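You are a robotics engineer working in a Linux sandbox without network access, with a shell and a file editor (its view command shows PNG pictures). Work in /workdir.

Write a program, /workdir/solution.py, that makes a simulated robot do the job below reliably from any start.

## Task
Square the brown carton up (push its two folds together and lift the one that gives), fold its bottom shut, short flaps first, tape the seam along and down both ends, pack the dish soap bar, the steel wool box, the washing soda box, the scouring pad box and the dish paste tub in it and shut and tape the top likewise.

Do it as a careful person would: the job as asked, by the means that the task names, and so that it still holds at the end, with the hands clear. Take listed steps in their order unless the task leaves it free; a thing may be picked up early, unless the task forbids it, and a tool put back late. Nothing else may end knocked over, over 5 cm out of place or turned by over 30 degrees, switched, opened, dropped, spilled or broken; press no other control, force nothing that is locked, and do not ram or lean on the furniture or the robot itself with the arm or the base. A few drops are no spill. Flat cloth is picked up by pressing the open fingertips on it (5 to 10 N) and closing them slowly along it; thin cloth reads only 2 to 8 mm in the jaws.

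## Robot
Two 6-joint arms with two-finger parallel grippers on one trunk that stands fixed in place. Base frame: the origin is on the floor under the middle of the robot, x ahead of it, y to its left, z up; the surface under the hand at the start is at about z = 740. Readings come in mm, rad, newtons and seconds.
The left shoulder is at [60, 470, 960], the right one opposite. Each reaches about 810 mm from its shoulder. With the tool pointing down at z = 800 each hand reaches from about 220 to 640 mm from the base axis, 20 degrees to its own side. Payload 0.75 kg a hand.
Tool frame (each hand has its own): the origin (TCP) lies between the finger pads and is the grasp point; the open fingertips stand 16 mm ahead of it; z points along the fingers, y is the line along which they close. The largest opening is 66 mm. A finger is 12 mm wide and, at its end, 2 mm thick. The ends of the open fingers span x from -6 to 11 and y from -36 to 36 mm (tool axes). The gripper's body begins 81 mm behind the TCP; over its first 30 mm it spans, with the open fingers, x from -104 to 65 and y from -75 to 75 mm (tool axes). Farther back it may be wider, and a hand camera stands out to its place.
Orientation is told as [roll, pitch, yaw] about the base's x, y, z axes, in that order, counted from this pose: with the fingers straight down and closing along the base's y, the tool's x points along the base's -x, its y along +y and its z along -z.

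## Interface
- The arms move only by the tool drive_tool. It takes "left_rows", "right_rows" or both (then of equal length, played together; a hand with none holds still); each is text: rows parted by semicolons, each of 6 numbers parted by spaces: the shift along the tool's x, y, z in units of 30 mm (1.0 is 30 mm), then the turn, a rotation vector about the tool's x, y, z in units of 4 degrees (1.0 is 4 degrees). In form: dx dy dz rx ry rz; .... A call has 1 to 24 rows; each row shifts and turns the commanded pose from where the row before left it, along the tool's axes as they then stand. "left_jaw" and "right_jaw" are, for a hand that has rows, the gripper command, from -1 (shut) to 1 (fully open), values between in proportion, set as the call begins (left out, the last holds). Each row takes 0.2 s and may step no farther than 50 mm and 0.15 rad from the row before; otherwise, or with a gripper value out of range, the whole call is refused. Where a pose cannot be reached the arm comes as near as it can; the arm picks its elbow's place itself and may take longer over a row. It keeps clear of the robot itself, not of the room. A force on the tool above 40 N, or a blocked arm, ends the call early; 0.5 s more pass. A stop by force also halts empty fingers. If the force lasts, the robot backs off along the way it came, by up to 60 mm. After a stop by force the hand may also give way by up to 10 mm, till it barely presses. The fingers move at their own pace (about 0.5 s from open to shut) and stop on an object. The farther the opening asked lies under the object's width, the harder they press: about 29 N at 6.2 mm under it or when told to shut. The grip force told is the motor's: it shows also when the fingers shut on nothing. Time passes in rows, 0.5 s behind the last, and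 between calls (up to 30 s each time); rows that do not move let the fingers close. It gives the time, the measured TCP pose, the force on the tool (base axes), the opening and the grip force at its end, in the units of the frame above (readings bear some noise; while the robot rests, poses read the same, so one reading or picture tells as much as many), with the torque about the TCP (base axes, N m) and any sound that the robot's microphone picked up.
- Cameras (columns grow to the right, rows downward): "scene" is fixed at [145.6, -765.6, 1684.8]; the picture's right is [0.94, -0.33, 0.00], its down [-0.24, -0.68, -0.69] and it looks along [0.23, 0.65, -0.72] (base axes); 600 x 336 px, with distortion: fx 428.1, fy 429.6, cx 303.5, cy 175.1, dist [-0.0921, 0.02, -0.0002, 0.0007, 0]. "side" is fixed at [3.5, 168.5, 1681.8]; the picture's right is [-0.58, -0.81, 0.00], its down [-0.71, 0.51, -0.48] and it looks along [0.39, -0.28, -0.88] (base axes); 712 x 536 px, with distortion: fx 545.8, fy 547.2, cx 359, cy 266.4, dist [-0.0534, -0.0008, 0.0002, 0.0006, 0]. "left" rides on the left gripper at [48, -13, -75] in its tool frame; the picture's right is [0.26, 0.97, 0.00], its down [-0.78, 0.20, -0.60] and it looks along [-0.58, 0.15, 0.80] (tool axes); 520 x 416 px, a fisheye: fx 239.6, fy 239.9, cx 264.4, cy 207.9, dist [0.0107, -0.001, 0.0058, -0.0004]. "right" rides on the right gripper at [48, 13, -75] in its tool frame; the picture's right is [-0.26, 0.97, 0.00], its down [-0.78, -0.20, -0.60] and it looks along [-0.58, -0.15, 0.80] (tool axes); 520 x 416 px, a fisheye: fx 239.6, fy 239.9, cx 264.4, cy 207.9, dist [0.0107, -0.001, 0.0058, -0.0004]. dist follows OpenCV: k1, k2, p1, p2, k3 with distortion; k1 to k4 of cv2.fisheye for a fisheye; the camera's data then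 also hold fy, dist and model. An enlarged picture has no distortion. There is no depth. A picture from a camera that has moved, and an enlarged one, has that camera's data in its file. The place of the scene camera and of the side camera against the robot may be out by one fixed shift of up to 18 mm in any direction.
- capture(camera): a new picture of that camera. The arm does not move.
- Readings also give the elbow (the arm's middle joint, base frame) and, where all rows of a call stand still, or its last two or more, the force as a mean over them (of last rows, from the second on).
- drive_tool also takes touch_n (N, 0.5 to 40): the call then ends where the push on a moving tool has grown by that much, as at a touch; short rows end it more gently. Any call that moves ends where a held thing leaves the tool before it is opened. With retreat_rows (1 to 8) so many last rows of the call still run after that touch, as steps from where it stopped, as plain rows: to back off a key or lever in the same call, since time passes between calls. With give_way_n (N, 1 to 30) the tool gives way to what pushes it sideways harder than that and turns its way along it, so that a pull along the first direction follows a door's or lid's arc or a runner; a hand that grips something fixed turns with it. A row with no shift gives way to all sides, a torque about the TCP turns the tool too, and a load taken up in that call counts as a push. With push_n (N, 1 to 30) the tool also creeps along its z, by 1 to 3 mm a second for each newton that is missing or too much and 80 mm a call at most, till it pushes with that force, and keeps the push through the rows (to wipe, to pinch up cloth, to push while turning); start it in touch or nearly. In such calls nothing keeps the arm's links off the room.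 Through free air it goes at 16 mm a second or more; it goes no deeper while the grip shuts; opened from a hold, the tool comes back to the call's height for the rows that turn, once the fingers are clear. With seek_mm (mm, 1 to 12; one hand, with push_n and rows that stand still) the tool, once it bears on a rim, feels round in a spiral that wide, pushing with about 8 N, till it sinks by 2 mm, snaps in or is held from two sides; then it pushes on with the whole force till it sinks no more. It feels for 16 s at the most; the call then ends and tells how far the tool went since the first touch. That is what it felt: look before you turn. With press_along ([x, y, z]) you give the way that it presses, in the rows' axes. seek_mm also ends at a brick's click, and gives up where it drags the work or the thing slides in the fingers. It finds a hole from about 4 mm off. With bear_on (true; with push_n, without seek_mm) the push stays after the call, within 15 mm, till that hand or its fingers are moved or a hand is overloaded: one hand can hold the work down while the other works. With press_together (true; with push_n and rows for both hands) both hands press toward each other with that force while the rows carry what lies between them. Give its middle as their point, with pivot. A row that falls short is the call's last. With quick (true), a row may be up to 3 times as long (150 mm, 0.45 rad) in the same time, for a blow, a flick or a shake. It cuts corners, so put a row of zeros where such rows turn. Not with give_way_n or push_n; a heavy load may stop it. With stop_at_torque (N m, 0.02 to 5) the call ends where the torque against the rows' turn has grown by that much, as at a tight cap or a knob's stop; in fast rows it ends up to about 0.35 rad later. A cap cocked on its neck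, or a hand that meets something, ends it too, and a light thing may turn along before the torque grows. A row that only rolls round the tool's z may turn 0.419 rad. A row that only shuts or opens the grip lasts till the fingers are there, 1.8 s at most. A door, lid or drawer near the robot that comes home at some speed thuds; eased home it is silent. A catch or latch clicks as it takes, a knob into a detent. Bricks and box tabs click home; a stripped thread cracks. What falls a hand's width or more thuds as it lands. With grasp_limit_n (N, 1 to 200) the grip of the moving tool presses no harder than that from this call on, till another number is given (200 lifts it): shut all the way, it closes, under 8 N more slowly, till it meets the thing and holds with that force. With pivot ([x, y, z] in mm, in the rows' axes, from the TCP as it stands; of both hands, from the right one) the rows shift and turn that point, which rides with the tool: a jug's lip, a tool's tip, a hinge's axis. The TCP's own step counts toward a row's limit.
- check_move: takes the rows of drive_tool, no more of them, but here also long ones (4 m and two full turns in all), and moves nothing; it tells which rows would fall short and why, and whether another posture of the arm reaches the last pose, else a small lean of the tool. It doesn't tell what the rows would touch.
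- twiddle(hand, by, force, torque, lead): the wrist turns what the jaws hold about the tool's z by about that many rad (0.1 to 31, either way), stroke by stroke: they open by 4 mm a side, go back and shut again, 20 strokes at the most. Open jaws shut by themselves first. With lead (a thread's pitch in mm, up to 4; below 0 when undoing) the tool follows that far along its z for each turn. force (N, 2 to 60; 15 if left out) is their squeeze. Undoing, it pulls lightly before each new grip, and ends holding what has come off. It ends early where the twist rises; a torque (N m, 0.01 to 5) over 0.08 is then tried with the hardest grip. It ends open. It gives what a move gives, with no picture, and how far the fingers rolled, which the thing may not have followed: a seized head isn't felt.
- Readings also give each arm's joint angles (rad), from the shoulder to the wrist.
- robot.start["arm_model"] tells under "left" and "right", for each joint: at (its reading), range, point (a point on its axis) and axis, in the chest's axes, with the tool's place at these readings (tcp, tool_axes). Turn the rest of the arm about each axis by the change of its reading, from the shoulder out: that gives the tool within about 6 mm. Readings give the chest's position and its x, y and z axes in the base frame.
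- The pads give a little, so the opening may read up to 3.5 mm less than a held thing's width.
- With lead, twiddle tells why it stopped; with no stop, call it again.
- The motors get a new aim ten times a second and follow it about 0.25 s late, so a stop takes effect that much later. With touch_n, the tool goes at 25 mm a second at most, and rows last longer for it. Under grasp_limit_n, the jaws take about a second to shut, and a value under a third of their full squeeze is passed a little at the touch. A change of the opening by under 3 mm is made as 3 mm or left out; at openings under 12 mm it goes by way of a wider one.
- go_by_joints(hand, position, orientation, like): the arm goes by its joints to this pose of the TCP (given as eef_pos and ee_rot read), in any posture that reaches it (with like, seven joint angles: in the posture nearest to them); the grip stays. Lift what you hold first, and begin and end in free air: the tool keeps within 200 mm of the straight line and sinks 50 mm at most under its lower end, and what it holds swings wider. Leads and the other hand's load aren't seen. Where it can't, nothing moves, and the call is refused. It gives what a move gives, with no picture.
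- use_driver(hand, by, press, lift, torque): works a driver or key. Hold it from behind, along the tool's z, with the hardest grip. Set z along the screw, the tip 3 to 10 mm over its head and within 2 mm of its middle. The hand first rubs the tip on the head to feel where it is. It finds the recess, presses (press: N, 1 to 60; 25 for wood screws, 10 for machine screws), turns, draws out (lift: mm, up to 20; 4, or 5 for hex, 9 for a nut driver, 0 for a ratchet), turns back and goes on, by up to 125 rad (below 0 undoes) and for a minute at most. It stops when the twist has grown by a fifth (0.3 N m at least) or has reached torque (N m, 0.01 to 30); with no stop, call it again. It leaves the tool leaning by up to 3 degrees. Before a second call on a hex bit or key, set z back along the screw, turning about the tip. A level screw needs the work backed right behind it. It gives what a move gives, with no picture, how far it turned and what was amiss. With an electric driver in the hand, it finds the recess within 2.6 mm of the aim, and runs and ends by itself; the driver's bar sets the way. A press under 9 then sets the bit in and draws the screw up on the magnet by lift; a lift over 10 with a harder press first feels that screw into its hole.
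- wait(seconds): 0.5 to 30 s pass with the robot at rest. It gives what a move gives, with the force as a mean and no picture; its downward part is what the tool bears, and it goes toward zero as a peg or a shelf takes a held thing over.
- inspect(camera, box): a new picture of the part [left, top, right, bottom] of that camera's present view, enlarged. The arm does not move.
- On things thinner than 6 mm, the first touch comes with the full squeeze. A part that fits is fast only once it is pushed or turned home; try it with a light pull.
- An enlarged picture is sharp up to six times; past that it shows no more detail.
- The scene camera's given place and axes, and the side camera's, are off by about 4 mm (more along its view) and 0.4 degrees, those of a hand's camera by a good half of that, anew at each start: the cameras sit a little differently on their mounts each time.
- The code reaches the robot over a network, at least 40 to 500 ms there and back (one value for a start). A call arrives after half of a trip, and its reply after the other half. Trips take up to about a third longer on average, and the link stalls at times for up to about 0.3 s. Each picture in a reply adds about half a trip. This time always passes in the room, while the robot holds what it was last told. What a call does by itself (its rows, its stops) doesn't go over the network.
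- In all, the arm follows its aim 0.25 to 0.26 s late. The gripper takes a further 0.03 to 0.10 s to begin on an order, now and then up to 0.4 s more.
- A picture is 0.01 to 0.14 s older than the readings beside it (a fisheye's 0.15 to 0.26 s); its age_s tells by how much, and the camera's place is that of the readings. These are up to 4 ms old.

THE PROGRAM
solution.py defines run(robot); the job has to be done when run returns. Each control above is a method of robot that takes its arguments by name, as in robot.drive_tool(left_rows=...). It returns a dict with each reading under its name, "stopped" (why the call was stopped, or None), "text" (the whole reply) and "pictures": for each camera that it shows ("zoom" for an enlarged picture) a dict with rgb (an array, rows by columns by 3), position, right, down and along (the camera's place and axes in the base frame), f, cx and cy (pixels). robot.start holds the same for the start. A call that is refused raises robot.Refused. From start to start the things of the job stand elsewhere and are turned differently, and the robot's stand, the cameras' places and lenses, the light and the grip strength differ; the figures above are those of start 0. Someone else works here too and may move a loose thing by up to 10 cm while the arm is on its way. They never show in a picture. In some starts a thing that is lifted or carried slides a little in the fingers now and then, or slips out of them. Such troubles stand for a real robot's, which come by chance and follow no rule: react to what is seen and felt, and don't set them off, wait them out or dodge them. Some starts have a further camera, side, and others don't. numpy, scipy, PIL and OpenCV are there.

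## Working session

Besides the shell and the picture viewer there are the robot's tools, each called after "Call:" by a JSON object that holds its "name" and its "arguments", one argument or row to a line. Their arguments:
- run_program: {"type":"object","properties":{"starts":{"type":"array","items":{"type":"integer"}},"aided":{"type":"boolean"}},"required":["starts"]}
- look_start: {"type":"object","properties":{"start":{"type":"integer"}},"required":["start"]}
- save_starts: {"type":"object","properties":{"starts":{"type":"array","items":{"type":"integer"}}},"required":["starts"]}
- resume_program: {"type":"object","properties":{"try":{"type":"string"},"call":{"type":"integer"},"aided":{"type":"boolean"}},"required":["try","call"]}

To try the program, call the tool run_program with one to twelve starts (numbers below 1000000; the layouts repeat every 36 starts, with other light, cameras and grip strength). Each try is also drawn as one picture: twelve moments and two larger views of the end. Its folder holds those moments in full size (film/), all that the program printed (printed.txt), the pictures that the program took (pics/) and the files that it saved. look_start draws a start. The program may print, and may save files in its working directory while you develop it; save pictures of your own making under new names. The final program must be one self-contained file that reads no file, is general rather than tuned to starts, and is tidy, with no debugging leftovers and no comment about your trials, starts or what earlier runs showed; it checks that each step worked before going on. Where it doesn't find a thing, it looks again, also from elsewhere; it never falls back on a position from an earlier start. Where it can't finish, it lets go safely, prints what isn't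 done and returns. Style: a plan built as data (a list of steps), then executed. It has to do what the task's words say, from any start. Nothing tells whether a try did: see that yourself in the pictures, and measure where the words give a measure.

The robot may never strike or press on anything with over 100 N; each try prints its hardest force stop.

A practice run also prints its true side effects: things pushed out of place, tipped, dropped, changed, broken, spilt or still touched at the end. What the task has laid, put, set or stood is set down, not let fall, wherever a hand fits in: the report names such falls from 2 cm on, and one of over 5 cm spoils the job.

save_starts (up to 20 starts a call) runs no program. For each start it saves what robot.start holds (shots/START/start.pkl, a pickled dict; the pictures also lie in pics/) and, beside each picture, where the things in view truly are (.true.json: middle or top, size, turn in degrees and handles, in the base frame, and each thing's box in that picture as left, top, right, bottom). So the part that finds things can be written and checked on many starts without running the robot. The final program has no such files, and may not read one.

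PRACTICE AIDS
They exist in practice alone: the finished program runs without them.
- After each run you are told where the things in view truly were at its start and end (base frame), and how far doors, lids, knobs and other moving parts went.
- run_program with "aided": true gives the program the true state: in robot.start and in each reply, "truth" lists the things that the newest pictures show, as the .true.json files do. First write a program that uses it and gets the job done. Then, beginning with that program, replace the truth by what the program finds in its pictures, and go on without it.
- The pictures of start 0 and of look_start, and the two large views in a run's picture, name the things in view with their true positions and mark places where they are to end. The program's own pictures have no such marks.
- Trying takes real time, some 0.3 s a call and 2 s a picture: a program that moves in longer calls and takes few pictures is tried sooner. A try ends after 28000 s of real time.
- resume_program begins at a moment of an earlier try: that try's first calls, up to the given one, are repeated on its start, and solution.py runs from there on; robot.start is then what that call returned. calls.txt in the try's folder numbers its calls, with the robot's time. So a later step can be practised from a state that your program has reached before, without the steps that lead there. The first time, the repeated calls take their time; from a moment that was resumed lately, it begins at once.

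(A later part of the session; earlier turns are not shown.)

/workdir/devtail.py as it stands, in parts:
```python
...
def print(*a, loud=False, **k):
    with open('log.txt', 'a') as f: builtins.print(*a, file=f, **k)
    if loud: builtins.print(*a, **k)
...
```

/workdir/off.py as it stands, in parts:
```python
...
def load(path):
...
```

```bash
cd /workdir; cat src/e_views.py; cat dry.py; cat lg.py; cat build.py
```

```text
# ---------------------------------------------------------------- pictures

ARM_ERRORS = np.r_[[0.04] * 6, [0.008] * 2, [3.0] * 3, [0.005] * 3, [2.5] * 3]   # their usual sizes
TABLE_TINT = vec(-0.17, -0.12)                         # log(R/G) and log(B/G) of the table top under white light
TABLE_COLOUR = vec(150, 180, 160)
COLOURS = {                                            # hue and its spread (degrees), least and most saturation
    "table": (215, 42, 0.10, 0.42), "card": (297, 36, 0.20, 0.95), "tape": (297, 25, 0.55, 9), "red": (353, 24, 0.42, 9),
}


def shades(rgb):
    """Colours as two tints and a brightness, on a scale of logarithms."""
    logs = np.log(rgb + 8)
    return np.stack([logs[..., 0] - logs[..., 1], logs[..., 2] - logs[..., 1], 1.2 * logs[..., 1]], -1)


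def ramp(value, width):
    return np.clip(0.5 + value / width, 0, 1)


class View:
    """A picture from a hand's camera, and the joint readings that it was taken at."""

    def __init__(self, arm, angles, picture):
        self.arm, self.angles, self.lens = arm, angles, picture
        p, R = arm.forward(angles)
        self.seat = R.T @ (picture["position"] - p)
        self.facing = R.T @ np.c_[picture["right"], picture["down"], picture["along"]]
        self.locate()
        self.rgb = cv2.GaussianBlur(picture["rgb"].astype(np.float32), (0, 0), 0.7)
        self.shades = shades(self.rgb)

    def locate(self):
        p, R = self.arm.true_pose(self.angles)
        self.eye, self.axes = p + R @ (self.seat + self.arm.seat_shift), R @ self.arm.seat_turn @ self.facing

    def table_colour(self):
        """Tint and brightness of the bare table in this picture, if enough of it shows."""
        grid = np.stack(np.meshgrid(np.arange(280, 740, 8), np.arange(-400, 240, 8), TABLE), -1).reshape(-1, 3)
        pixels = self.project(grid)
        tint, rgb = self.sample(self.shades, pixels)[:, :2], self.sample(self.rgb, pixels)
        bare = (tint[:, 0] < -0.05) & (tint[:, 0] > -0.4) & (tint[:, 1] < 0) & (tint[:, 1] > -0.35) & (rgb[:, 1] > 55)
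        unclipped = bare & (rgb[:, 1] < 245)
        if bare.sum() > 100:
            return np.median(tint[unclipped if unclipped.sum() > 40 else bare], axis=0), np.median(rgb[bare, 1])

    def balance(self, table_tint, brightness):
        self.table = vec(*table_tint, 1.2 * np.log(brightness + 8))
        tint = self.shades[..., :2] - table_tint + TABLE_TINT
        self.hue = np.degrees(np.arctan2(tint[..., 1], tint[..., 0])).astype(np.float32)
        self.saturation = np.linalg.norm(tint, axis=2).astype(np.float32)
        dark = ((self.rgb.max(2) < 0.45 * brightness) & (self.saturation < 0.25)).astype(np.uint8)
        robot = cv2.morphologyEx(cv2.morphologyEx(dark, cv2.MORPH_OPEN, np.ones((5, 5))), cv2.MORPH_CLOSE, np.ones((9, 9)))
        self.blocked = cv2.dilate(robot, np.ones((5, 5))) > 0
        self.maps = {}

    def coloured(self, colours):
        """How surely each pixel has one of the colours; not a number where the robot is in the way."""
        if colours == "not table":
            return 1 - self.coloured("table")
        if colours not in self.maps:
            names = colours.split()
            shares = [ramp(spread - abs(wrap(self.hue - hue)), 14) * ramp(self.saturation - least, 0.1)
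                      * ramp(most - self.saturation, 0.1) for hue, spread, least, most in map(COLOURS.get, names)]
            self.maps[colours] = np.where(self.blocked, np.nan, np.max(shares, axis=0)).astype(np.float32)
        return self.maps[colours]

    def project(self, points):
        ray, lens = (points - self.eye) @ self.axes, self.lens
        radius = np.hypot(ray[..., 0], ray[..., 1]) + 1e-9
        angle = np.minimum(np.arctan2(radius, ray[..., 2]), 1.6)
        scale = angle * np.polyval([*lens["dist"][::-1], 1], angle ** 2) / radius
        return ray[..., :2] * scale[..., None] * [lens["f"], lens["fy"]] + [lens["cx"], lens["cy"]]

    @staticmethod
    def sample(image, pixels):
        grid = pixels.reshape(len(pixels), -1, 2).astype(np.float32)
        values = cv2.remap(image, grid, None, cv2.INTER_LINEAR, borderValue=(np.nan,) * 3)
        return values.reshape(pixels.shape[:-1] + image.shape[2:])

    def share(self, colours, points):
        return self.sample(self.coloured(colours), self.project(points))

    def shades_at(self, points):
        """How the colours at the points differ from the table's."""
        return self.sample(self.shades, self.project(points)) - self.table + 0 * self.share("table", points)[..., None]

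    def edges(self, colours, points, out, reach):
        """Look along the way out from each point for the place where the colour ends."""
        pixels = self.project(points)
        tangent = self.project(points + np.cross(out, points - self.eye) / 300) - pixels
        normals = tangent[:, ::-1] * [1, -1] / np.linalg.norm(tangent, axis=1)[:, None]
        normals *= np.sign(((self.project(points + out) - pixels) * normals).sum(1))[:, None]
        steps = np.arange(-reach - 4, reach + 5)
        profile = self.sample(self.coloured(colours), pixels[:, None] + steps[:, None] * normals[:, None])
        means = (profile[:, :-2] + profile[:, 1:-1] + profile[:, 2:]) / 3
        drop = means[:, :-4] - means[:, 4:]
        best = np.nan_to_num(drop * (1 - 0.3 * (steps[3:-3] / (reach + 1)) ** 2)).argmax(1)
        pixels = pixels + steps[3:-3][best, None] * normals
        fine = np.arange(-3, 3.1, 0.5)
        change = np.linalg.norm(np.diff(self.sample(self.rgb, pixels[:, None] + fine[:, None] * normals[:, None]), axis=1), axis=2)
        weights = np.nan_to_num(change) ** 3 + 1e-6
        pixels += (weights @ (fine[1:] - 0.25) / weights.sum(1))[:, None] * normals
        return pixels, normals, drop[np.arange(len(best)), best] > 0.45, np.isfinite(drop[:, reach + 1])


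def search(views, shape, colours, guess, span, turns, step):
    """The pose near the guess at which the shape's outline best parts the colour from the rest."""
    ticks = np.arange(-span, span + 1, step)
    shifts = np.stack(np.meshgrid(ticks, ticks, 0), -1).reshape(-1, 1, 3)
    found = []
    for yaw in guess[2] + np.array(turns):
        bodies, score, total = placed(shape, [*guess[:2], yaw]), 0, 1
        for view in views:
            pairs, shares, out = outline(bodies, view.eye, min(2.5 * step, 25))
            points = between(corners_of(bodies), pairs, shares) + shifts
            contrast = view.share(colours, points - step * out) - view.share(colours, points + step * out)
            score, total = score + np.nansum(contrast, axis=1), total + len(out)
        found.append((score.max() / total, *(guess[:2] + shifts[score.argmax(), 0, :2]), yaw))
    return vec(*max(found)[1:]), max(found)[0]


def match(view, bodies, colours, reach, hidden_by=()):
    """Edge points of the bodies, where the picture shows them, and how many of them were in plain view."""
    pairs, shares, out = outline(bodies, view.eye, 6, hidden_by)
    if not len(out):
        return (pairs, shares, np.zeros((0, 2)), np.zeros((0, 2))), 0
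    pixels, normals, found, in_view = view.edges(colours, between(corners_of(bodies), pairs, shares), out, reach)
    return (pairs[found], shares[found], pixels[found], normals[found]), in_view.sum()


def misses(view, corners, matches):
    pairs, shares, pixels, normals = matches
    return ((view.project(between(corners, pairs, shares)) - pixels) * normals).sum(1)


def adjust(errors, values, scales, tolerance, prior):
    """Least squares that shrugs off outliers and stays within about the scales of the prior."""
    for _ in range(2):
        error = errors(values)
        slopes = np.array([errors(values + nudge) - error for nudge in np.diag(scales / 1000)]).T * 1000
        change = np.zeros(len(values))
        for _ in range(8):
            weighted = slopes.T / (tolerance ** 2 + (error + slopes @ change) ** 2) / 8
            change = -np.linalg.solve(weighted @ slopes + np.eye(len(values)), weighted @ error + (values - prior) / scales)
        values = values + change * scales
    return values


def refine(views, model, colours, values, scales, hidden_by=()):
    """Fit the model's values to the edges in the views. Gives them, and the share and count of edge points that agree."""
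    prior = values
    for reach in (9, 5, 3):
        matched = [match(view, model(values), colours, reach, hidden_by) for view in views]

        def errors(trial):
            corners = corners_of(model(trial))
            return np.concatenate([misses(view, corners, matches) for view, (matches, _) in zip(views, matched)])

        values = adjust(errors, values, scales, reach / 3, prior)
    agreeing = (abs(errors(values)) < 2.5).sum()
    return values, agreeing / (1 + sum(count for _, count in matched)), agreeing
"""offline dry run: python3 dry.py [layouts...]  (-v: all warnings; -s a:b step range to report)"""
import sys
exec(open('/workdir/off.py').read())
from collections import defaultdict
L=pickle.load(open('/workdir/layouts.pkl','rb')); ST=pickle.load(open('/workdir/shots/20/start.pkl','rb'))
def box_pts(x0,x1,y0,y1,d0,d1,sp=12):
    ax=[np.linspace(a,b,max(2,int(abs(b-a)/sp)+1)) for a,b in ((x0,x1),(y0,y1),(16-d0,16-d1))]; P=np.stack(np.meshgrid(*ax),-1).reshape(-1,3)
    on=sum((P[:,i]==ax[i][0])|(P[:,i]==ax[i][-1]) for i in range(3)); return P[on>=2] if sp<20 else P[on>=1]
PARTS={'rail':box_pts(-30,30,-75,75,92,120),'bigcam':box_pts(-104,-60,-22,22,108,155),'cam':box_pts(45,65,-24,24,88,108),'body':box_pts(-30,30,-30,30,120,230,20)}
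def depth(P,prism):
    ring,other=prism; cap=np.cross(ring[1]-ring[0],ring[2]-ring[1]); n=np.vstack([np.cross(np.roll(ring,-1,axis=0)-ring,other-ring),cap,cap]); a=np.vstack([ring,ring[0],other[0]])
    n*=np.sign(((a-(ring+other).mean(0)/2)*n).sum(1))[:,None]; n/=np.linalg.norm(n,axis=1)[:,None]; d=P@n.T-(a*n).sum(1); return np.where(d.max(1)>0,np.linalg.norm(np.maximum(d,0),axis=1) if len(n)==6 else d.max(1),d.max(1)).min()
def index(arm,q,gunat,wt):
    p,R,pts,ax=arm.chain(q); S,E,Wr=pts[0],pts[2],pts[3]; r=lambda P:(P-S)@heading(np.degrees(q[0]))/1000
    return 9.81*(0.793*r(S+(E-S)*0.68)+0.322*r(E+(Wr-E)*.35)+0.415*r(E+(Wr-E)*.84)+.115*r(Wr+40*R[:,2])+.45*r(Wr+95*R[:,2])+.17*r(Wr+150*R[:,2]))+wt*r(gunat)
class World: pass
class DryRig(Rig):
    def __init__(s):
        s.arms={h:Arm(h,ST) for h in HANDS}; s.now=dict(ST); s.t=0; s.jaw={h:66 for h in HANDS}; s.sounds=''; s.width=None
        for h in HANDS: Rig.take_over(s,h)
    def angles(s,h): return s.arms[h].aim_q if s.arms[h].aim_q is not None else Rig.angles(s,h)
    def lag(s,h): return vec(0,0,20*(W.step==3))
    def opening(s,h): return max(s.jaw[h],s.width or 2)
    def wait(s,t): s.t+=t
    def settle(s,*h,**k): s.t+=1.2
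    def play(s,rows,jaws,options):
        n=len(next(iter(rows.values()))); s.t+=n*.2+.8*-(-n//24); s.jaw.update(jaws); s.sounds='rip rip'; import inspect as I; line=next(f'{f.filename.split("/")[-1][0]}{f.lineno}' for f in I.stack(0) if f.filename.split('/')[-1][0] in 'mnog')
        for i in range(n):
            for h in rows:
                a=s.arms[h]; w,q,a.way=rows[h][i]; dq=abs(q-a.aim_q).max(); a.aim_q=q; a.push=w[2]; p,R=w[:2]; wr=p-a.hand*R[:,2]-a.shoulder
                for k,v in (('far',580-np.linalg.norm(wr)),('near',np.hypot(*wr[:2])-190),('room',(a.room(q)-.02)*100),('q4',(abs(q[4])-(.27 if W.job.held else .12))*100),('dq',(.5-dq)*100)): warn(h[0],k+(str(np.argmin(np.minimum(q-a.limits[:,0],a.limits[:,1]-q))) if k=='room' else ''),v,line)
            if 'right' in rows and s.arms['right'].way[1]<0 and s.arms['right'].push[2]>2.5-9*bool(W.job.held):
                a=s.arms['right']; p,R=s.aim('right')[:2]; hd=W.job.held; warn('r','lift',(11.3-index(a,a.aim_q,p+R@(hd[0]+hd[1]@GUN_WEIGHT_AT) if hd else p+R@TIP,5 if hd else a.push[2]+.5))*10,line)
            if CLEAR and (i%2==0 or i==n-1): s.clear(rows,line)
        return True
    def clear(s,hands,line):
        j=W.job; obs={'beam':[block(vec(60,0,796),vec(200,1200,76))],'table':[block(vec(W.near+400,W.left-600,720),vec(800,1200,40))]}
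        if j.gun and not j.held: obs['gun']=solids(gun_bulk()[:2],j.gun); obs['leaf']=[block(vec(W.hub[0]+135,W.hub[1]-30,900),vec(60,420,320))]
        if j.hinge and W.label not in ('turn the carton over',): obs['box']=solids(standing_carton(j.hinge,W.flaps(j)),j.box)
        obs['goods']=[b for g,sp in j.goods.items() for b in solids(g.shape(),sp)]
        cl={}
        for h in HANDS: p,R=s.aim(h)[:2]; cl[h]={k:p+P@R.T for k,P in PARTS.items()}
        if j.held:
            p,R=s.aim('right')[:2]; 
            if 'lay' not in W.label: cl['right']['roll']=p+(j.held[0]+corners_of(gun_bulk()[:1])@j.held[1].T)@R.T
        for h in hands:
            for k,P in cl[h].items():
                c=P.mean(0)
                for name,S in obs.items():
                    for b in S:
                        if (np.maximum(b.min((0,1))-P.max(0),P.min(0)-b.max((0,1)))).max()<8: warn(h[0],k+'-'+name,depth(P,b)-4,line)
        A,B=(np.concatenate(list(cl[h].values())+[s.tip(h)[None]]) for h in HANDS)
        if np.linalg.norm(A.mean(0)-B.mean(0))<400:
            from scipy.spatial import cKDTree; warn('b','hands',cKDTree(A).query(B)[0].min()-30,line)
def warn(h,k,v,line):
    if v<0:
        key=(W.step,h,k,line); W.warn[key]=min(W.warn.get(key,0),v)
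class DryEyes(Eyes):
    def picture(s,h): s.rig.t+=.2; return None
    def survey(s):
        s.from_aside(HANDS)
        for h in HANDS: s.look(h,WORK_AREA,ALL_ROUND); s.look(h,GUN_AREA,((25,45,250),(0,50,330))); s.rig.park(h)
        s.table_near,s.table_left=W.near,W.left; s.rig.t+=13; f=W.lay['flat']; return Spot(f[:2],f[2]),Spot(W.hub,W.lay['gunyaw'])
    def fit(s,name,views,model,colours,guess,*a): s.rig.t+=1.5; return Spot(guess[:2],guess[2]),guess[3:]
    def tape_on(s,*a): return [1,1,1]
    def held_gun(s,o,a): return o,a
    def goods(s,wanted,others,above=860):
        for x in (-130,120): s.look('right',GOODS_AREA+x*X,((0,70,300),(-40,55,280)),above)
        s.rig.t+=10; return {g:Spot(W.lay['goods'][g.name][:2],W.lay['goods'][g.name][2]) for g in wanted}
    def good(s,good,guess,others): s.look('right',guess.at(0,0,770),[(-25,58,220)],880); s.rig.width=good.size[1]-1; return guess
W=World(); CLEAR='-q' not in sys.argv
def flaps(j):
    if 'long' in W.label: return (90,90,90,90) if W.ops.get('folds') else (0,90,j.flaps[2],90)
    return (0,90,j.flaps[2] if 'top' not in W.label else 50,90) if 'short' in W.label else j.flaps
W.flaps=flaps
def traced(name):
    f=globals()[name]
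    def g(*a,**k): W.ops[name]=W.ops.get(name,0)+1; W.log.append(name); return f(*a,**k)
    globals()[name]=g
for n in ('drag_gun','swing_handle','slide_gun','take_far_flap','drag'): traced(n)
Job.note=lambda j,tag,**k: W.ops.__setitem__('folds',1) if tag=='right folded' else None
def dry(lay,lo=0,hi=99,times=False):
    W.lay=L[lay]; W.hub=np.array(L[lay]['hub'])+[16,0]*0 if False else np.array(L[lay]['hub'],float); W.near,W.left=EDGES[lay]; W.warn={}; W.log=[]
    j=W.job=Job.__new__(Job); j.rig=DryRig(); j.eyes=DryEyes(j.rig); j.box=j.hinge=j.gun=j.gun_home=j.held=None; j.flaps=UPRIGHT; j.goods={}; info=[]
    global CLEAR; want='-q' not in sys.argv
    for W.step,(W.label,f,*a) in enumerate(PLAN):
        if W.step>hi: break
        W.ops={}; t=j.rig.t; CLEAR=want and W.step>=lo
        try: f(j,*a)
        except Trouble as e: info.append(f'TROUBLE{W.step} {e}')
        if times: print(W.step,W.label,round(j.rig.t-t))
        if W.step in (7,12): info.append(f'box{W.step}={np.int32(j.box.centre[:2])},{j.box.yaw:.0f}')
        if W.step==6: info.append(f'ready={np.int32(j.gun.centre[:2]-W.hub)},{j.gun.yaw:.0f}')
        info+=[f'{W.step}:{k[:7]}'+(f'x{v}' if v>1 else '') for k,v in W.ops.items() if k!='folds' and (W.step,k) not in ((6,'swing_handle'),(7,'take_far_flap'),(20,'take_far_flap'),(24,'swing_handle'))or v>1]
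    return j,info,{k:v for k,v in W.warn.items() if k[0]>=lo}
EDGES=pickle.load(open('/workdir/edges.pkl','rb'))
if __name__=='__main__':
    a=[x for x in sys.argv[1:] if not x.startswith('-') and ':' not in x]; lo,hi=next((map(int,x.split(':')) for x in sys.argv[1:] if ':' in x),(0,99)); lays=list(map(int,a)) or range(36)
    def one(l):
        j,info,w=dry(l,lo,hi,'-t' in sys.argv); return l,j.rig.t,info,w
    import multiprocessing as mp; ALL=defaultdict(dict)
    for l,t,info,w in mp.Pool(2).imap(one,lays) if len(lays)>1 else map(one,lays):
        if '-i' in sys.argv or any('TROUBLE' in x for x in info): print(l,f't={t:.0f}',*info)
        for k,v in w.items(): ALL[k[:3]].setdefault(l,[0,set()]); ALL[k[:3]][l][0]=min(ALL[k[:3]][l][0],v); ALL[k[:3]][l][1].add(k[3])
    for k,d in sorted(ALL.items()):
        o=sorted(d,key=lambda l:d[l][0]); print(*k,f'n={len(d)}',' '.join(f'{l}:{d[l][0]:.0f}' for l in o[:4]),','.join(sorted(set().union(*[v[1] for v in d.values()]))))
"""python3 lg.py 071_start20 21 23 [-e] : compact log of steps a..b"""
import sys,re
run,a,b=sys.argv[1],int(sys.argv[2]),int(sys.argv[3]); step=None; L=open(f'/workdir/runs/{run}/log.txt').read().split('\n'); out=[]; cur=[]
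for l in L:
    m=re.match(r'== (\d+) ',l); cur.append(l)
    if m:
        step=int(m[1])
        if a<=step<=b: out+=cur
        cur=[]
if step is None or a<=step+1<=b: out+=cur
for l in out:
    if not l.strip() or ('IKWARN' in l and '-k' not in sys.argv) or ('eyes' in l and '-e' not in sys.argv) or ('rigid' in l and '-r' not in sys.argv) or l.startswith(('  File','    ')) and 'rigid' not in l: continue
    l=re.sub(r'-?\d+\.\d*',lambda m:str(round(float(m[0]))) if 'eyes' not in l or abs(float(m[0]))>1.1 else m[0],l); l=re.sub(r'\[ +','[',l); l=re.sub(r' +\]',']',l); l=re.sub(r' +',' ',l)
    l=re.sub(r'\(the readings.*','',l).replace('the force on the tool passed its limit','force').replace('heard: ','')
    if '-a' not in sys.argv: l=re.sub(r' [LRFK]b=(89|90)| Lw=8[5-9]| [LR]t=(89|90)','',l); l=re.sub(r' (soap|wool|soda|pad|paste)\[[^]]*\] y\S+ t\S+','',l)
    print(l[:210])
import sys,glob,argparse
ap=argparse.ArgumentParser(); ap.add_argument('mode',nargs='?',default='dev'); ap.add_argument('-r'); ap.add_argument('-u',type=int,default=99); ap.add_argument('-f',type=int); ap.add_argument('-t',action='store_true'); ap.add_argument('-q',action='store_true'); ap.add_argument('-x'); ap.add_argument('-n',type=int,default=0); ap.add_argument('-c',default='side')
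a=ap.parse_args()
s=''.join(open(f).read() for f in sorted(glob.glob('/workdir/src/*.py')))
if a.mode=='dev':
    r=None
    if a.r: t,c=a.r.split(':'); r=glob.glob(f'/workdir/runs/{t}*/state_{c}.pkl')[0]
    s+=f'\nRESUME={r!r}; UNTIL={a.u}; FIRST={a.f}; TRUTH={a.t}; NOTES={not a.q}; NOTEFROM={a.n}; EXTRA={a.x!r}; DEVCAM={a.c!r}\n'+open('/workdir/devtail.py').read()
else:
    import re
    s=re.sub(r'\n *(self|job)\.note\(.*\)(?=\n)','',s); s=re.sub(r'\n    def note\(self.*\n        pass\n','',s)
open('/workdir/solution.py','w').write(s); compile(s,'solution.py','exec'); print(len(s.split('\n')),'lines')
```

```bash
cd /workdir; python3 lg.py 071_start1 0 6 -e -k| cut -c1-260 | tail -50; ls runs/071_start1 | head -80 | tr '\n' ' '
```

```text
 eyes #185 tape gun: [630, 104, 70] 0.5 60
 eyes #185 tape gun: [629, 104, 119] 0.97 116
 IKWARN #186 right near 454 far 645 room 0 q4 0 dq 0 [1, 1, 0, 0, 1, 0]
 [186] right hand out of reach, approached as far as the arm can: row 13 (row 13: joint 2 at its end (1 is at the shoulder); short by 18 mm and 0 rad)
 IKWARN #188 right near 601 far 601 room 0 q4 0 dq 0 [1, 1, 0, 0, 0, 0]
 IKWARN #189 right near 601 far 601 room 0 q4 0 dq 0 [1, 1, 0, 0, 0, 0]
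 IKWARN #190 right near 601 far 601 room 0 q4 0 dq 0 [1, 1, 0, 0, 0, 0]
 IKWARN #191 right near 605 far 648 room 0 q4 0 dq 0 [1, 1, 0, 0, 0, 0]
 [191] right hand out of reach, approached as far as the arm can: row 1 (row 1: joint 2 at its end (1 is at the shoulder); short by 9 mm and 0 rad)
 IKWARN #193 right near 514 far 647 room 0 q4 0 dq 0 [1, 1, 0, 0, 0, 0]
 [193] right hand out of reach, approached as far as the arm can: row 2 (row 2: joint 2 at its end (1 is at the shoulder); short by 5 mm and 0 rad)
 IKWARN #195 right near 486 far 591 room 0 q4 0 dq 0 [1, 1, 1, 0, 0, 0]
 eyes #197 tape gun: [629, 104, 71] 0.5 60
 eyes #197 tape gun: [629, 105, 119] 0.97 115
 IKWARN #198 right near 454 far 644 room 0 q4 0 dq 0 [1, 1, 0, 0, 1, 0]
 [198] right hand out of reach, approached as far as the arm can: row 12 (row 12: joint 2 at its end (1 is at the shoulder); short by 8 mm and 0 rad)
 IKWARN #200 right near 602 far 602 room 0 q4 0 dq 0 [1, 1, 0, 0, 0, 0]
 IKWARN #201 right near 602 far 602 room 0 q4 0 dq 0 [1, 1, 0, 0, 0, 0]
 IKWARN #202 right near 602 far 602 room 0 q4 0 dq 0 [1, 1, 0, 0, 0, 0]
 IKWARN #203 right near 605 far 647 room 0 q4 0 dq 0 [1, 1, 0, 0, 0, 0]
 [203] right hand out of reach, approached as far as the arm can: row 2 (row 2: joint 2 at its end (1 is at the shoulder); short by 10 mm and 0 rad)
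 IKWARN #205 right near 514 far 646 room 0 q4 0 dq 0 [1, 1, 0, 0, 0, 0]
 [205] right hand out of reach, approached as far as the arm can: row 3 (row 3: joint 2 at its end (1 is at the shoulder); short by 8 mm and 0 rad)
 IKWARN #207 right near 486 far 591 room 0 q4 0 dq 0 [1, 1, 1, 0, 0, 0]
 eyes #209 tape gun: [629, 104, 70] 0.5 60
 eyes #209 tape gun: [630, 105, 120] 0.96 114
 IKWARN #210 right near 454 far 647 room 0 q4 0 dq 0 [1, 1, 0, 0, 1, 0]
 [210] right hand out of reach, approached as far as the arm can: row 12 (row 12: joint 2 at its end (1 is at the shoulder); short by 10 mm and 0 rad)
 IKWARN #212 right near 601 far 601 room 0 q4 0 dq 0 [1, 1, 0, 0, 0, 0]
 IKWARN #213 right near 601 far 601 room 0 q4 0 dq 0 [1, 1, 0, 0, 0, 0]
 IKWARN #214 right near 605 far 650 room 0 q4 0 dq 0 [1, 1, 0, 0, 0, 0]
 [214] right hand out of reach, approached as far as the arm can: row 1 (row 1: joint 2 at its end (1 is at the shoulder); short by 12 mm and 0 rad)
 IKWARN #216 right near 514 far 649 room 0 q4 0 dq 0 [1, 1, 0, 0, 0, 0]
 [216] right hand out of reach, approached as far as the arm can: row 1 (row 1: joint 2 at its end (1 is at the shoulder); short by 7 mm and 0 rad)
 IKWARN #218 right near 486 far 591 room 0 q4 0 dq 0 [1, 1, 1, 0, 0, 0]
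 eyes #220 tape gun: [630, 105, 70] 0.5 60
 eyes #220 tape gun: [630, 105, 120] 0.96 114
 IKWARN #221 right near 454 far 646 room 0 q4 0 dq 0 [1, 1, 0, 0, 1, 0]
 [221] right hand out of reach, approached as far as the arm can: row 12 (row 12: joint 2 at its end (1 is at the shoulder); short by 18 mm and 0 rad)
 IKWARN #223 right near 602 far 603 room 0 q4 1 dq 0 [1, 1, 0, 0, 1, 0]
 IKWARN #224 right near 602 far 603 room 0 q4 1 dq 0 [1, 1, 0, 0, 1, 0]
 IKWARN #225 right near 602 far 603 room 0 q4 1 dq 0 [1, 1, 0, 0, 1, 0]
 IKWARN #226 right near 606 far 649 room 0 q4 0 dq 0 [1, 1, 0, 0, 0, 0]
 [226] right hand out of reach, approached as far as the arm can: row 2 (row 2: joint 2 at its end (1 is at the shoulder); short by 7 mm and 0 rad)
 IKWARN #228 right near 514 far 648 room 0 q4 0 dq 0 [1, 1, 0, 0, 0, 0]
 [228] right hand out of reach, approached as far as the arm can: row 1 (row 1: joint 2 at its end (1 is at the shoulder); short by 12 mm and 0 rad)
 IKWARN #230 right near 487 far 593 room 0 q4 0 dq 0 [1, 1, 1, 0, 0, 0]
 eyes #232 tape gun: [630, 104, 71] 0.5 60
 eyes #232 tape gun: [630, 105, 120] 0.97 117
TROUBLE in 6 lay the tape gun ready : the tape gun could not be brought within reach
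calls.txt film film.png log.txt pics printed.txt seen.pkl solution.py state_133.pkl state_148.pkl state_159.pkl state_46.pkl state_54.pkl state_63.pkl 
```

```bash
cd /workdir; python3 lg.py 071_start1 0 6 -e | cut -c1-200 | head -52; python3 -c "
import pickle
L=pickle.load(open('layouts.pkl','rb'))
for i in range(36): print(i, [round(x) for x in L[i]['hub']], round(L[i]['gunyaw']), [round(x) for x in L[i]['flat']], end=' | ')"
```

```text
 eyes #37 survey: [433, 114, 119] [660, 110, 100] [[434, 113, 119], [672, 113, 95]] 0.95 274 332
 eyes #45 washing soda box: [532, -120, 205] 0.89
 eyes #45 dish paste tub: [732, -221, -0.35] 0.78
 eyes #45 scouring pad box: [629, -200, 270] 0.68
 eyes #45 steel wool box: [439, -151, 273] 0.78
 eyes #45 dish soap bar: [341, -130, 194] 0.82
== 0 look the table over done at call 46 t=94
 eyes #54 flat carton: [411, 128, 92] 1.0 457
== 1 line the flat carton up done at call 54 t=109
 eyes #62 tape gun: [629, 106, 91] 0.51 60
 eyes #62 tape gun: [629, 106, 120] 0.93 108
== 2 draw the tape gun nearer done at call 63 t=130
 [74] stopped in row 11 (left hand): force at 43 N 
 eyes #78 lying carton: [418, 126, 92, 2] 0.99 478
 eyes #86 flat carton: [407, 128, 89] 0.99 497
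 [97] stopped in row 12 (left hand): force at 47 N 
 eyes #101 lying carton: [418, 128, 92, 2] 1.0 464
 eyes #109 flat carton: [406, 131, 89] 0.99 469
 eyes #133 lying carton: [409, 139, 89, 92] 0.88 393
== 3 square the carton up done at call 133 t=298
 eyes #148 standing carton: [369, 33, 90, 3, -2, -0.11, 5] 0.83 374
== 4 stand it bottom up done at call 148 t=326
 eyes #159 standing carton: [370, 32, 90, -0.47, 90, -1.08, 90] 0.87 443
== 5 fold the short bottom flaps done at call 159 t=358
 eyes #161 tape gun: [630, 104, 120] 0.96 116
 [162] right hand out of reach, approached as far as the arm can: row 12 (row 12: joint 2 at its end (1 is at the shoulder); short by 19 mm and 0 rad)
 [167] right hand out of reach, approached as far as the arm can: row 1 (row 1: joint 2 at its end (1 is at the shoulder); short by 21 mm and 0 rad)
 [169] right hand out of reach, approached as far as the arm can: row 3 (row 3: joint 2 at its end (1 is at the shoulder); short by 7 mm and 0 rad)
 eyes #173 tape gun: [629, 104, 70] 0.5 60
 eyes #173 tape gun: [629, 105, 119] 0.97 116
 [174] right hand out of reach, approached as far as the arm can: row 12 (row 12: joint 2 at its end (1 is at the shoulder); short by 17 mm and 0 rad)
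 [179] right hand out of reach, approached as far as the arm can: row 1 (row 1: joint 2 at its end (1 is at the shoulder); short by 8 mm and 0 rad)
 [181] right hand out of reach, approached as far as the arm can: row 2 (row 2: joint 2 at its end (1 is at the shoulder); short by 9 mm and 0 rad)
 eyes #185 tape gun: [630, 104, 70] 0.5 60
 eyes #185 tape gun: [629, 104, 119] 0.97 116
 [186] right hand out of reach, approached as far as the arm can: row 13 (row 13: joint 2 at its end (1 is at the shoulder); short by 18 mm and 0 rad)
 [191] right hand out of reach, approached as far as the arm can: row 1 (row 1: joint 2 at its end (1 is at the shoulder); short by 9 mm and 0 rad)
 [193] right hand out of reach, approached as far as the arm can: row 2 (row 2: joint 2 at its end (1 is at the shoulder); short by 5 mm and 0 rad)
 eyes #197 tape gun: [629, 104, 71] 0.5 60
 eyes #197 tape gun: [629, 105, 119] 0.97 115
 [198] right hand out of reach, approached as far as the arm can: row 12 (row 12: joint 2 at its end (1 is at the shoulder); short by 8 mm and 0 rad)
 [203] right hand out of reach, approached as far as the arm can: row 2 (row 2: joint 2 at its end (1 is at the shoulder); short by 10 mm and 0 rad)
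 [205] right hand out of reach, approached as far as the arm can: row 3 (row 3: joint 2 at its end (1 is at the shoulder); short by 8 mm and 0 rad)
 eyes #209 tape gun: [629, 104, 70] 0.5 60
 eyes #209 tape gun: [630, 105, 120] 0.96 114
 [210] right hand out of reach, approached as far as the arm can: row 12 (row 12: joint 2 at its end (1 is at the shoulder); short by 10 mm and 0 rad)
 [214] right hand out of reach, approached as far as the arm can: row 1 (row 1: joint 2 at its end (1 is at the shoulder); short by 12 mm and 0 rad)
 [216] right hand out of reach, approached as far as the arm can: row 1 (row 1: joint 2 at its end (1 is at the shoulder); short by 7 mm and 0 rad)
 eyes #220 tape gun: [630, 105, 70] 0.5 60
 eyes #220 tape gun: [630, 105, 120] 0.96 114
 [221] right hand out of reach, approached as far as the arm can: row 12 (row 12: joint 2 at its end (1 is at the shoulder); short by 18 mm and 0 rad)
 [226] right hand out of reach, approached as far as the arm can: row 2 (row 2: joint 2 at its end (1 is at the shoulder); short by 7 mm and 0 rad)
0 [611, 143] 90 [374, 42, 115] | 1 [693, 101] 90 [436, 108, 119] | 2 [608, 104] 90 [439, 119, 99] | 3 [647, 35] 90 [441, 0, 90] | 4 [638, -51] 90 [358, -61, 113] | 5 [718, 30] 90 [445, -12, 88] | 6 [650, 55] 90 [436, 17, 81] | 7 [630, 66] 90 [407, 17, 108] | 8 [672, 116] 90 [465, 87, 103] | 9 [640, -35] 90 [382, -45, 83] | 10 [662, 152] 90 [385, 123, 99] | 11 [699, 13] 90 [478, 5, 98] | 12 [652, 137] 90 [413, 66, 81] | 13 [684, 119] 90 [478, 84, 94] | 14 [668, 146] 90 [393, 101, 56] | 15 [688, 143] 89 [462, 111, 102] | 16 [626, 137] 90 [389, 70, 104] | 17 [643, 25] 90 [441, 0, 90] | 18 [627, 137] 90 [461, 62, 84] | 19 [664, -42] 90 [421, -22, 72] | 20 [635, 14] 90 [441, 0, 90] | 21 [624, 134] 90 [351, 61, 73] | 22 [650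, -3] 90 [458, 24, 80] | 23 [613, 35] 86 [403, 23, 81] | 24 [592, 212] 94 [314, 142, 95] | 25 [609, 156] 90 [421, 98, 83] | 26 [596, 57] 90 [391, 50, 90] | 27 [659, 71] 90 [467, 8, 96] | 28 [685, -42] 90 [442, 0, 63] | 29 [674, 19] 90 [450, -2, 117] | 30 [614, 54] 90 [391, 50, 90] | 31 [617, 154] 90 [383, 90, 72] | 32 [689, 53] 90 [454, 37, 88] | 33 [669, 104] 90 [412, 130, 83] | 34 [703, 98] 90 [415, 107, 69] | 35 [675, 51] 90 [459, -12, 73] | 
```

View /workdir/runs/071_start1/film.png

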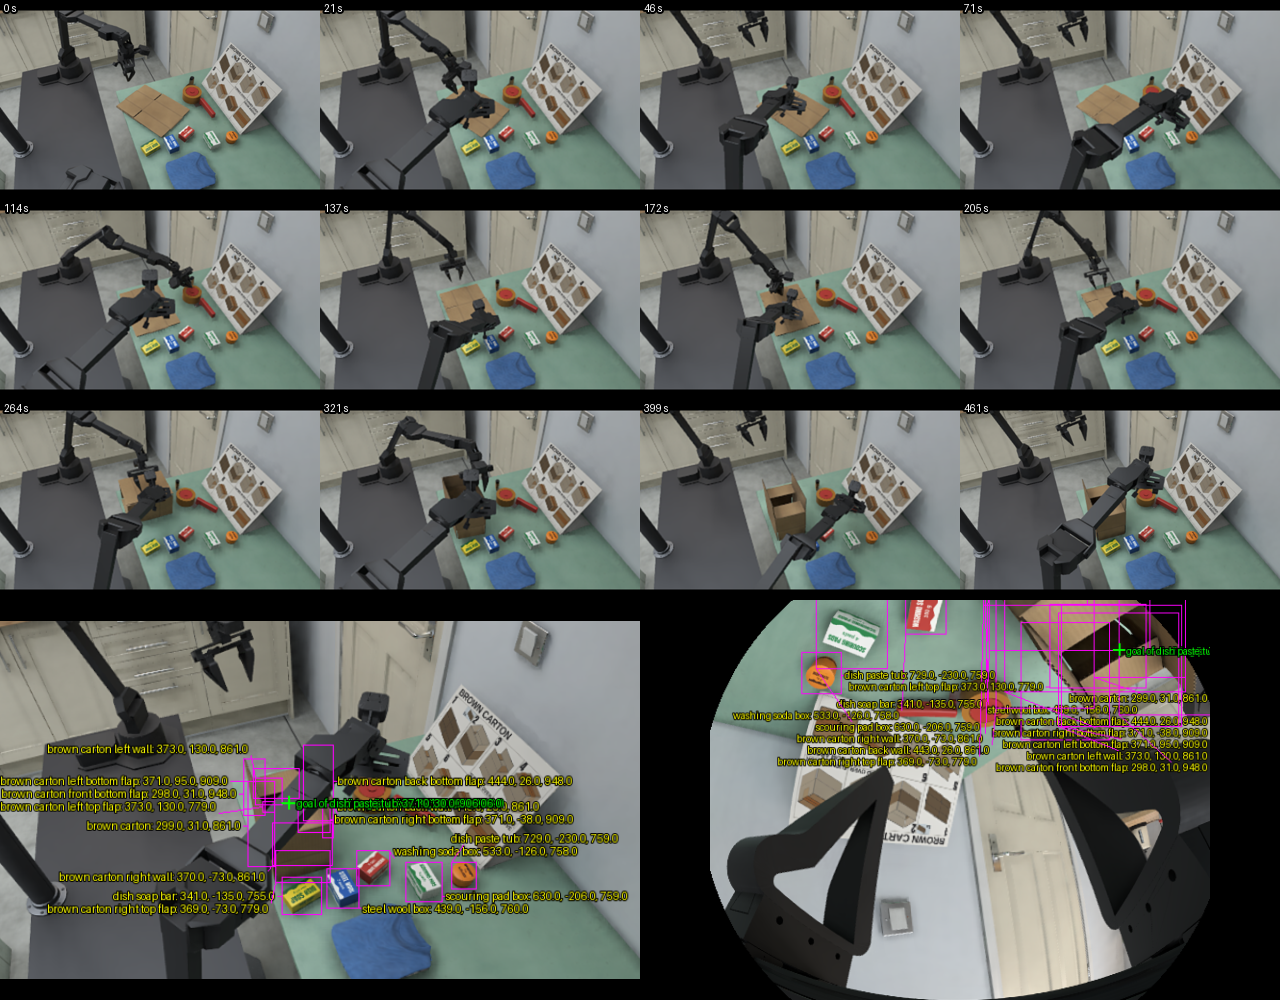

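```bash
cd /workdir; python3 lg.py 071_start15 0 0 -e | cut -c1-200 | head; python3 lg.py 071_start15 12 18 -e | cut -c1-200 | head -70
```

```text
 eyes #37 survey: [458, 111, 102] [640, 140, 100] [[459, 110, 102], [666, 144, 90]] 0.94 270 326
 eyes #45 washing soda box: [499, -112, 273] 0.84
 eyes #45 dish paste tub: [663, -202, -0.9] 0.79
 eyes #45 scouring pad box: [575, -133, 266] 0.64
 eyes #45 steel wool box: [392, -116, 272] 0.76
 eyes #45 dish soap bar: [297, -247, 271] 0.61
== 0 look the table over done at call 46 t=97
 eyes #272 standing carton: [370, 34, 93, 87, 90, 89, 90] 0.95 303
#278 squeezed: l[366 138 828] d[2 3 0] F[-3 17 1] r[375 -68 827] d[-1 -1 -1] F[-5 -19 4] box[378 36 862] 95
#280 lifted: l[365 138 864] d[1 2 -4] F[4 11 -8] r[374 -69 864] d[-1 -2 -3] F[1 -13 -6] Lt=4 box[378 34 895] 96 tilt91
#282 half: l[366 137 865] d[-1 1 -3] F[-6 15 4] r[372 -70 865] d[0 -2 -3] F[8 -10 -5] Lt=4 box[342 32 870] 93 tilt2
#284 rolled: l[369 136 864] d[-1 0 -3] F[-3 13 1] r[369 -70 865] d[-1 -3 -3] F[7 -10 -4] Lt=4 box[366 33 836] 88
#286 set: l[369 136 824] d[-1 1 -2] F[-5 14 4] r[367 -70 824] d[-2 -3 -2] F[-4 -14 4] Lt=4 box[366 33 796] 87
 eyes #290 standing carton: [361, 36, 87, 0.27, -4, 1.01, -2] 0.92 329
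== 12 turn the carton over done at call 290 t=604
#300 turned: l[316 98 884] d[0 0 0] F[-4 8 0] box[348 27 794] 180 tilt91
 eyes #305 standing carton: [346, 24, 183, 0.29, 2, -0.71, -0.15] 0.93 347
== 13 place it for packing done at call 305 t=627
 eyes #307 dish soap bar: [297, -248, 269] 0.78
#316 taken: r[303 -223 763] d[5 -1 2] F[3 2 19] box[349 28 792] 180
 eyes #320 dish soap bar: [306, -278, 269] 0.49
 eyes #320 dish soap bar: [306, -290, 269] 0.84
#328 taken: r[307 -264 761] d[1 1 0] F[-4 -3 3] box[349 28 792] 180
 eyes #330 standing carton: [344, 25, 182, 0.29, 4, 0.02, -1] 0.97 181
#335 over box: r[301 59 885] d[-1 0 0] F[-7 -12 -2] box[349 28 792] 180
#337 down: r[296 66 784] d[4 1 -1] F[-3 -2 0] box[349 28 792] 180
#339 let go: r[296 66 783] d[4 1 -2] F[-3 -2 1] box[350 28 792] 180
== 14 pack the dish soap bar at the left end done at call 341 t=682
 eyes #343 scouring pad box: [544, -103, 90] 0.2
 eyes #343 scouring pad box: [484, -157, 79] 0.27
 eyes #345 scouring pad box: [544, -103, 90] 0.17
 eyes #345 scouring pad box: [473, -142, 257] 0.35
 eyes #347 scouring pad box: [604, -160, 230] 0.15
 eyes #347 scouring pad box: [476, -141, 257] 0.49
 eyes #355 scouring pad box: [476, -141, 256] 0.53
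 eyes #363 scouring pad box: [477, -140, 256] 0.61
 eyes #365 scouring pad box: [476, -145, 255] 0.47
 eyes #365 scouring pad box: [476, -145, 255] 0.47
 eyes #367 scouring pad box: [477, -142, 255] 0.47
 eyes #367 scouring pad box: [477, -142, 255] 0.47
 eyes #369 scouring pad box: [477, -141, 256] 0.56
 eyes #369 scouring pad box: [477, -141, 256] 0.56
 eyes #377 scouring pad box: [476, -141, 256] 0.55
 eyes #385 scouring pad box: [477, -140, 256] 0.62
 eyes #387 scouring pad box: [476, -142, 255] 0.52
 eyes #387 scouring pad box: [476, -142, 255] 0.52
 eyes #389 scouring pad box: [476, -143, 255] 0.45
 eyes #389 scouring pad box: [476, -143, 255] 0.45
 eyes #391 scouring pad box: [476, -141, 255] 0.55
 eyes #391 scouring pad box: [476, -141, 255] 0.55
 eyes #399 scouring pad box: [476, -142, 254] 0.54
 eyes #407 scouring pad box: [477, -140, 256] 0.63
 eyes #409 scouring pad box: [476, -142, 255] 0.53
 eyes #409 scouring pad box: [476, -142, 255] 0.53
 eyes #411 scouring pad box: [476, -142, 255] 0.49
 eyes #411 scouring pad box: [476, -142, 255] 0.49
 eyes #413 scouring pad box: [476, -141, 255] 0.55
 eyes #413 scouring pad box: [476, -141, 255] 0.55
 eyes #421 scouring pad box: [476, -141, 256] 0.56
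 eyes #429 scouring pad box: [477, -140, 256] 0.63
 eyes #431 scouring pad box: [476, -142, 255] 0.54
 eyes #431 scouring pad box: [476, -142, 255] 0.54
 eyes #433 scouring pad box: [476, -142, 255] 0.49
 eyes #433 scouring pad box: [476, -142, 255] 0.49
 eyes #435 scouring pad box: [476, -141, 255] 0.53
 eyes #435 scouring pad box: [476, -141, 255] 0.53
 eyes #443 scouring pad box: [476, -141, 256] 0.53
 eyes #451 scouring pad box: [477, -140, 256] 0.63
 eyes #453 scouring pad box: [476, -142, 255] 0.53
 eyes #453 scouring pad box: [476, -142, 255] 0.53
 eyes #455 scouring pad box: [476, -142, 255] 0.48
 eyes #455 scouring pad box: [476, -142, 255] 0.48
 eyes #457 scouring pad box: [476, -141, 256] 0.56
 eyes #457 scouring pad box: [476, -141, 256] 0.56
 eyes #465 scouring pad box: [476, -141, 256] 0.54
 eyes #473 scouring pad box: [477, -140, 256] 0.63
TROUBLE in 15 pack the scouring pad box at the right end : the scouring pad box could not be picked up
```

View /workdir/runs/071_start15/film.png

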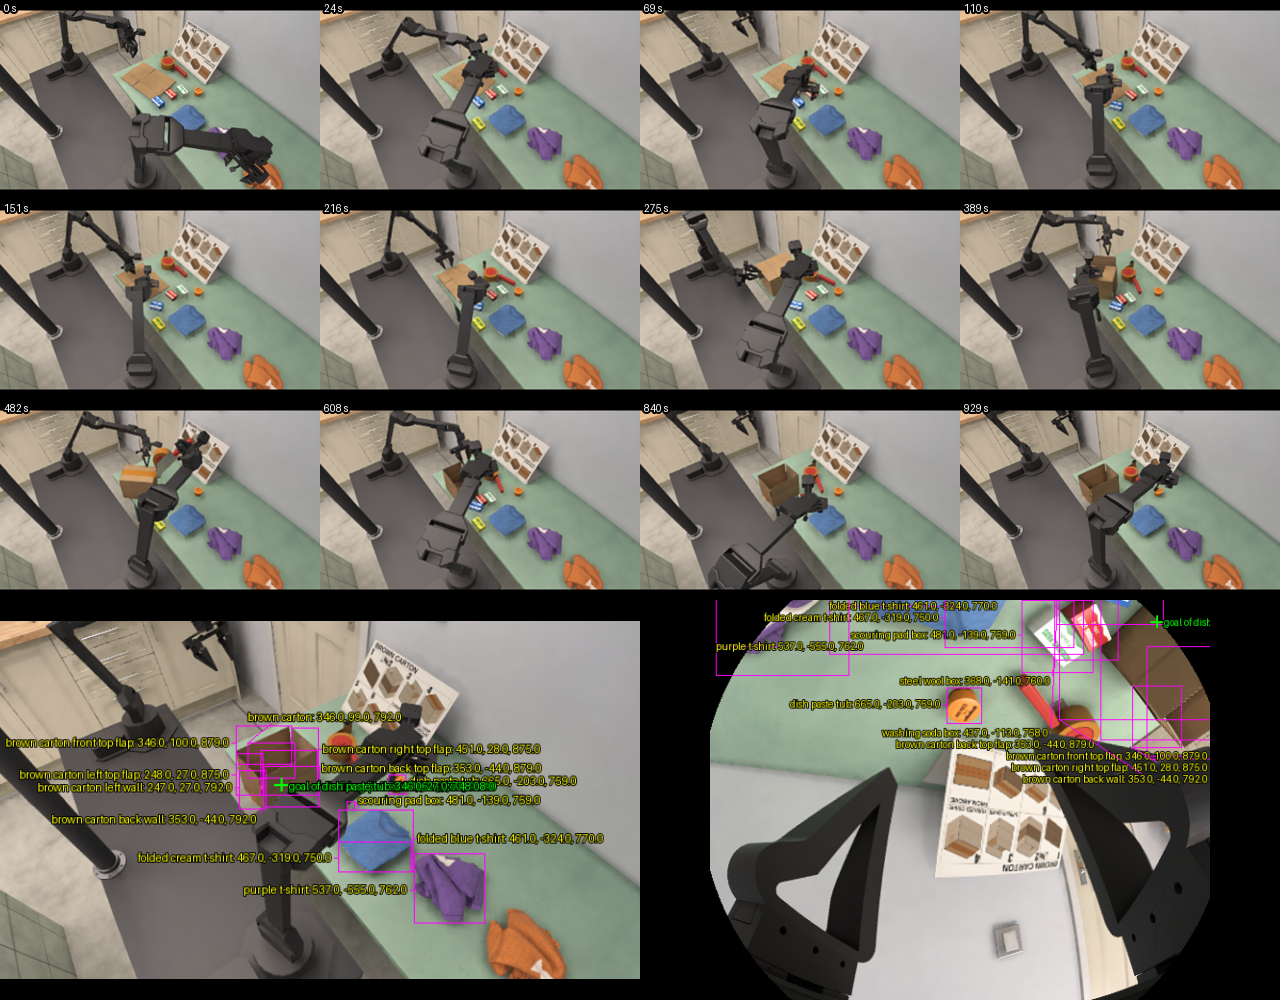

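```bash
cd /workdir; cat src/f_calibrate.py | sed -n 40,80p; python3 - <<'E'
import json,glob
T=json.load(open(sorted(glob.glob('shots/15/pics/*scene*.true.json'))[0]))
T=T if isinstance(T,list) else T.get('things',T)
for t in T:
    if 'carton' not in t['name']: print({k:v for k,v in t.items() if k not in('box',)})
E
```

```text
    """How far in the direction out the table reaches, looked for at these distances and over that stretch."""
    grid = distances[:, None, None] * out + along[:, None] * np.cross(out, Z) + TABLE * Z
    drop = sum(np.nansum(view.share("table", grid - 5 * out) - view.share("table", grid + 5 * out), axis=1)
               - np.nansum(view.share("card", grid + 5 * out), axis=1) for view in views)
    return distances[drop.argmax()]


def label_match(image, good, yaw):
    """How well the good's label, turned so, matches at each place of a top view with pixels of 3 mm."""
    x, y = np.meshgrid(np.arange(-51, 52, 3.0), np.arange(-51, 52, 3.0))
    outside, colour = good.label(x * cos(yaw) + y * sin(yaw), y * cos(yaw) - x * sin(yaw))
    window = (outside < 4 * good.is_round).astype(np.float32)
    pattern = (shades(colour) - shades(TABLE_COLOUR)) * (outside < 0)[..., None]
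    pattern = ((pattern - pattern[window > 0].mean(0) / 2) * window[..., None]).astype(np.float32)
    sums = cv2.filter2D(image, -1, window)[17:-17, 17:-17]
    level = sums / window.sum() / 2
    power = cv2.matchTemplate((image ** 2).sum(2), window, cv2.TM_CCORR) - 1.5 * (level * sums).sum(2)
    product = cv2.matchTemplate(image, pattern, cv2.TM_CCORR) - level @ pattern.sum((0, 1))
    return product / np.sqrt((abs(power) + 0.5) * (pattern ** 2).sum())


def spot_good(views, good, middle, span, others, foot=TABLE):
    """The pose within the span of the middle at which the good's label and outline fit best, and how well (0 to 1)."""
    xs, ys = (np.arange(m - span - 51, m + span + 52, 3.0) for m in middle[:2])
    grid = np.stack(np.meshgrid(xs, ys, foot + good.size[2]), -1)[:, :, 0]
    layers = np.array([view.shades_at(grid) for view in views])
    for view, layer in zip(views, layers):
        layer[struck(others, view.eye, grid.reshape(-1, 3), 1).reshape(grid.shape[:2])] = np.nan
    image = np.ma.median(np.ma.masked_invalid(layers), axis=0).filled(0).astype(np.float32)
    scores = np.array([label_match(image, good, yaw) for yaw in range(0, 10 if good.is_round else 360, 10)])
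    fits, grid = [], grid[17:-17, 17:-17]
    scores[:, struck(others, at_height(middle, 9999), grid.reshape(-1, 3)).reshape(grid.shape[:2])] = -1
    for _ in range(2 + span // 35):
        turned, row, column = np.unravel_index(scores.argmax(), scores.shape)
        place = grid[row, column]
        nearest = sorted(views, key=lambda view: np.linalg.norm(view.eye - place))[:4]
        pose, share, count = refine(nearest, lambda values: placed(good.shape(foot), values), "not table",
                                    vec(*place[:2], 10 * turned), vec(4, 4, 6), others)
        fits.append((0.6 * scores.max() + 0.4 * share * min(1, count / 40), *pose))
        scores[:, np.linalg.norm(grid - place, axis=2) < 35] = -1
    return vec(*max(fits)[1:]), max(fits)[0]
{'name': 'dish soap bar', 'centre': [302.0, -247.0, 755.0], 'size': [80.0, 50.0, 30.0], 'yaw': -91.0, 'tilt': 0, 'foot_top_z': [740.0, 770.0]}
{'name': 'steel wool box', 'centre': [395.0, -116.0, 760.0], 'size': [75.0, 50.0, 40.0], 'yaw': -85.0, 'tilt': 0, 'foot_top_z': [740.0, 780.0]}
{'name': 'washing soda box', 'centre': [503.0, -111.0, 758.0], 'size': [70.0, 45.0, 36.0], 'yaw': -88.0, 'tilt': 0, 'foot_top_z': [740.0, 776.0]}
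{'name': 'scouring pad box', 'centre': [579.0, -131.0, 759.0], 'size': [80.0, 50.0, 38.0], 'yaw': -95.0, 'tilt': 0, 'foot_top_z': [740.0, 778.0]}
{'name': 'dish paste tub', 'centre': [665.0, -203.0, 759.0], 'size': [57.0, 57.0, 38.0], 'yaw': 176.0, 'tilt': 0, 'foot_top_z': [740.0, 778.0]}
{'name': 'purple t-shirt', 'centre': [537.0, -555.0, 762.0], 'corners': [[449.0, -515.0, 749.0], [547.0, -661.0, 754.0], [643.0, -578.0, 752.0], [522.0, -450.0, 754.0]], 'top_z': 800.0, 'own_corners': [[504.0, -575.0, 746.0], [485.0, -564.0, 742.0], [557.0, -608.0, 743.0], [466.0, -507.0, 741.0]], 'lies_open': 0.25, 'neck': [580.0, -538.0, 744.0]}
{'name': 'red tape gun', 'centre': [680.0, 109.0, 769.0], 'size': [307.0, 125.0, 58.0], 'yaw': 89.0, 'tilt': 0, 'foot_top_z': [740.0, 798.0], 'handles': [[696.0, 15.0, 769.0]]}
```

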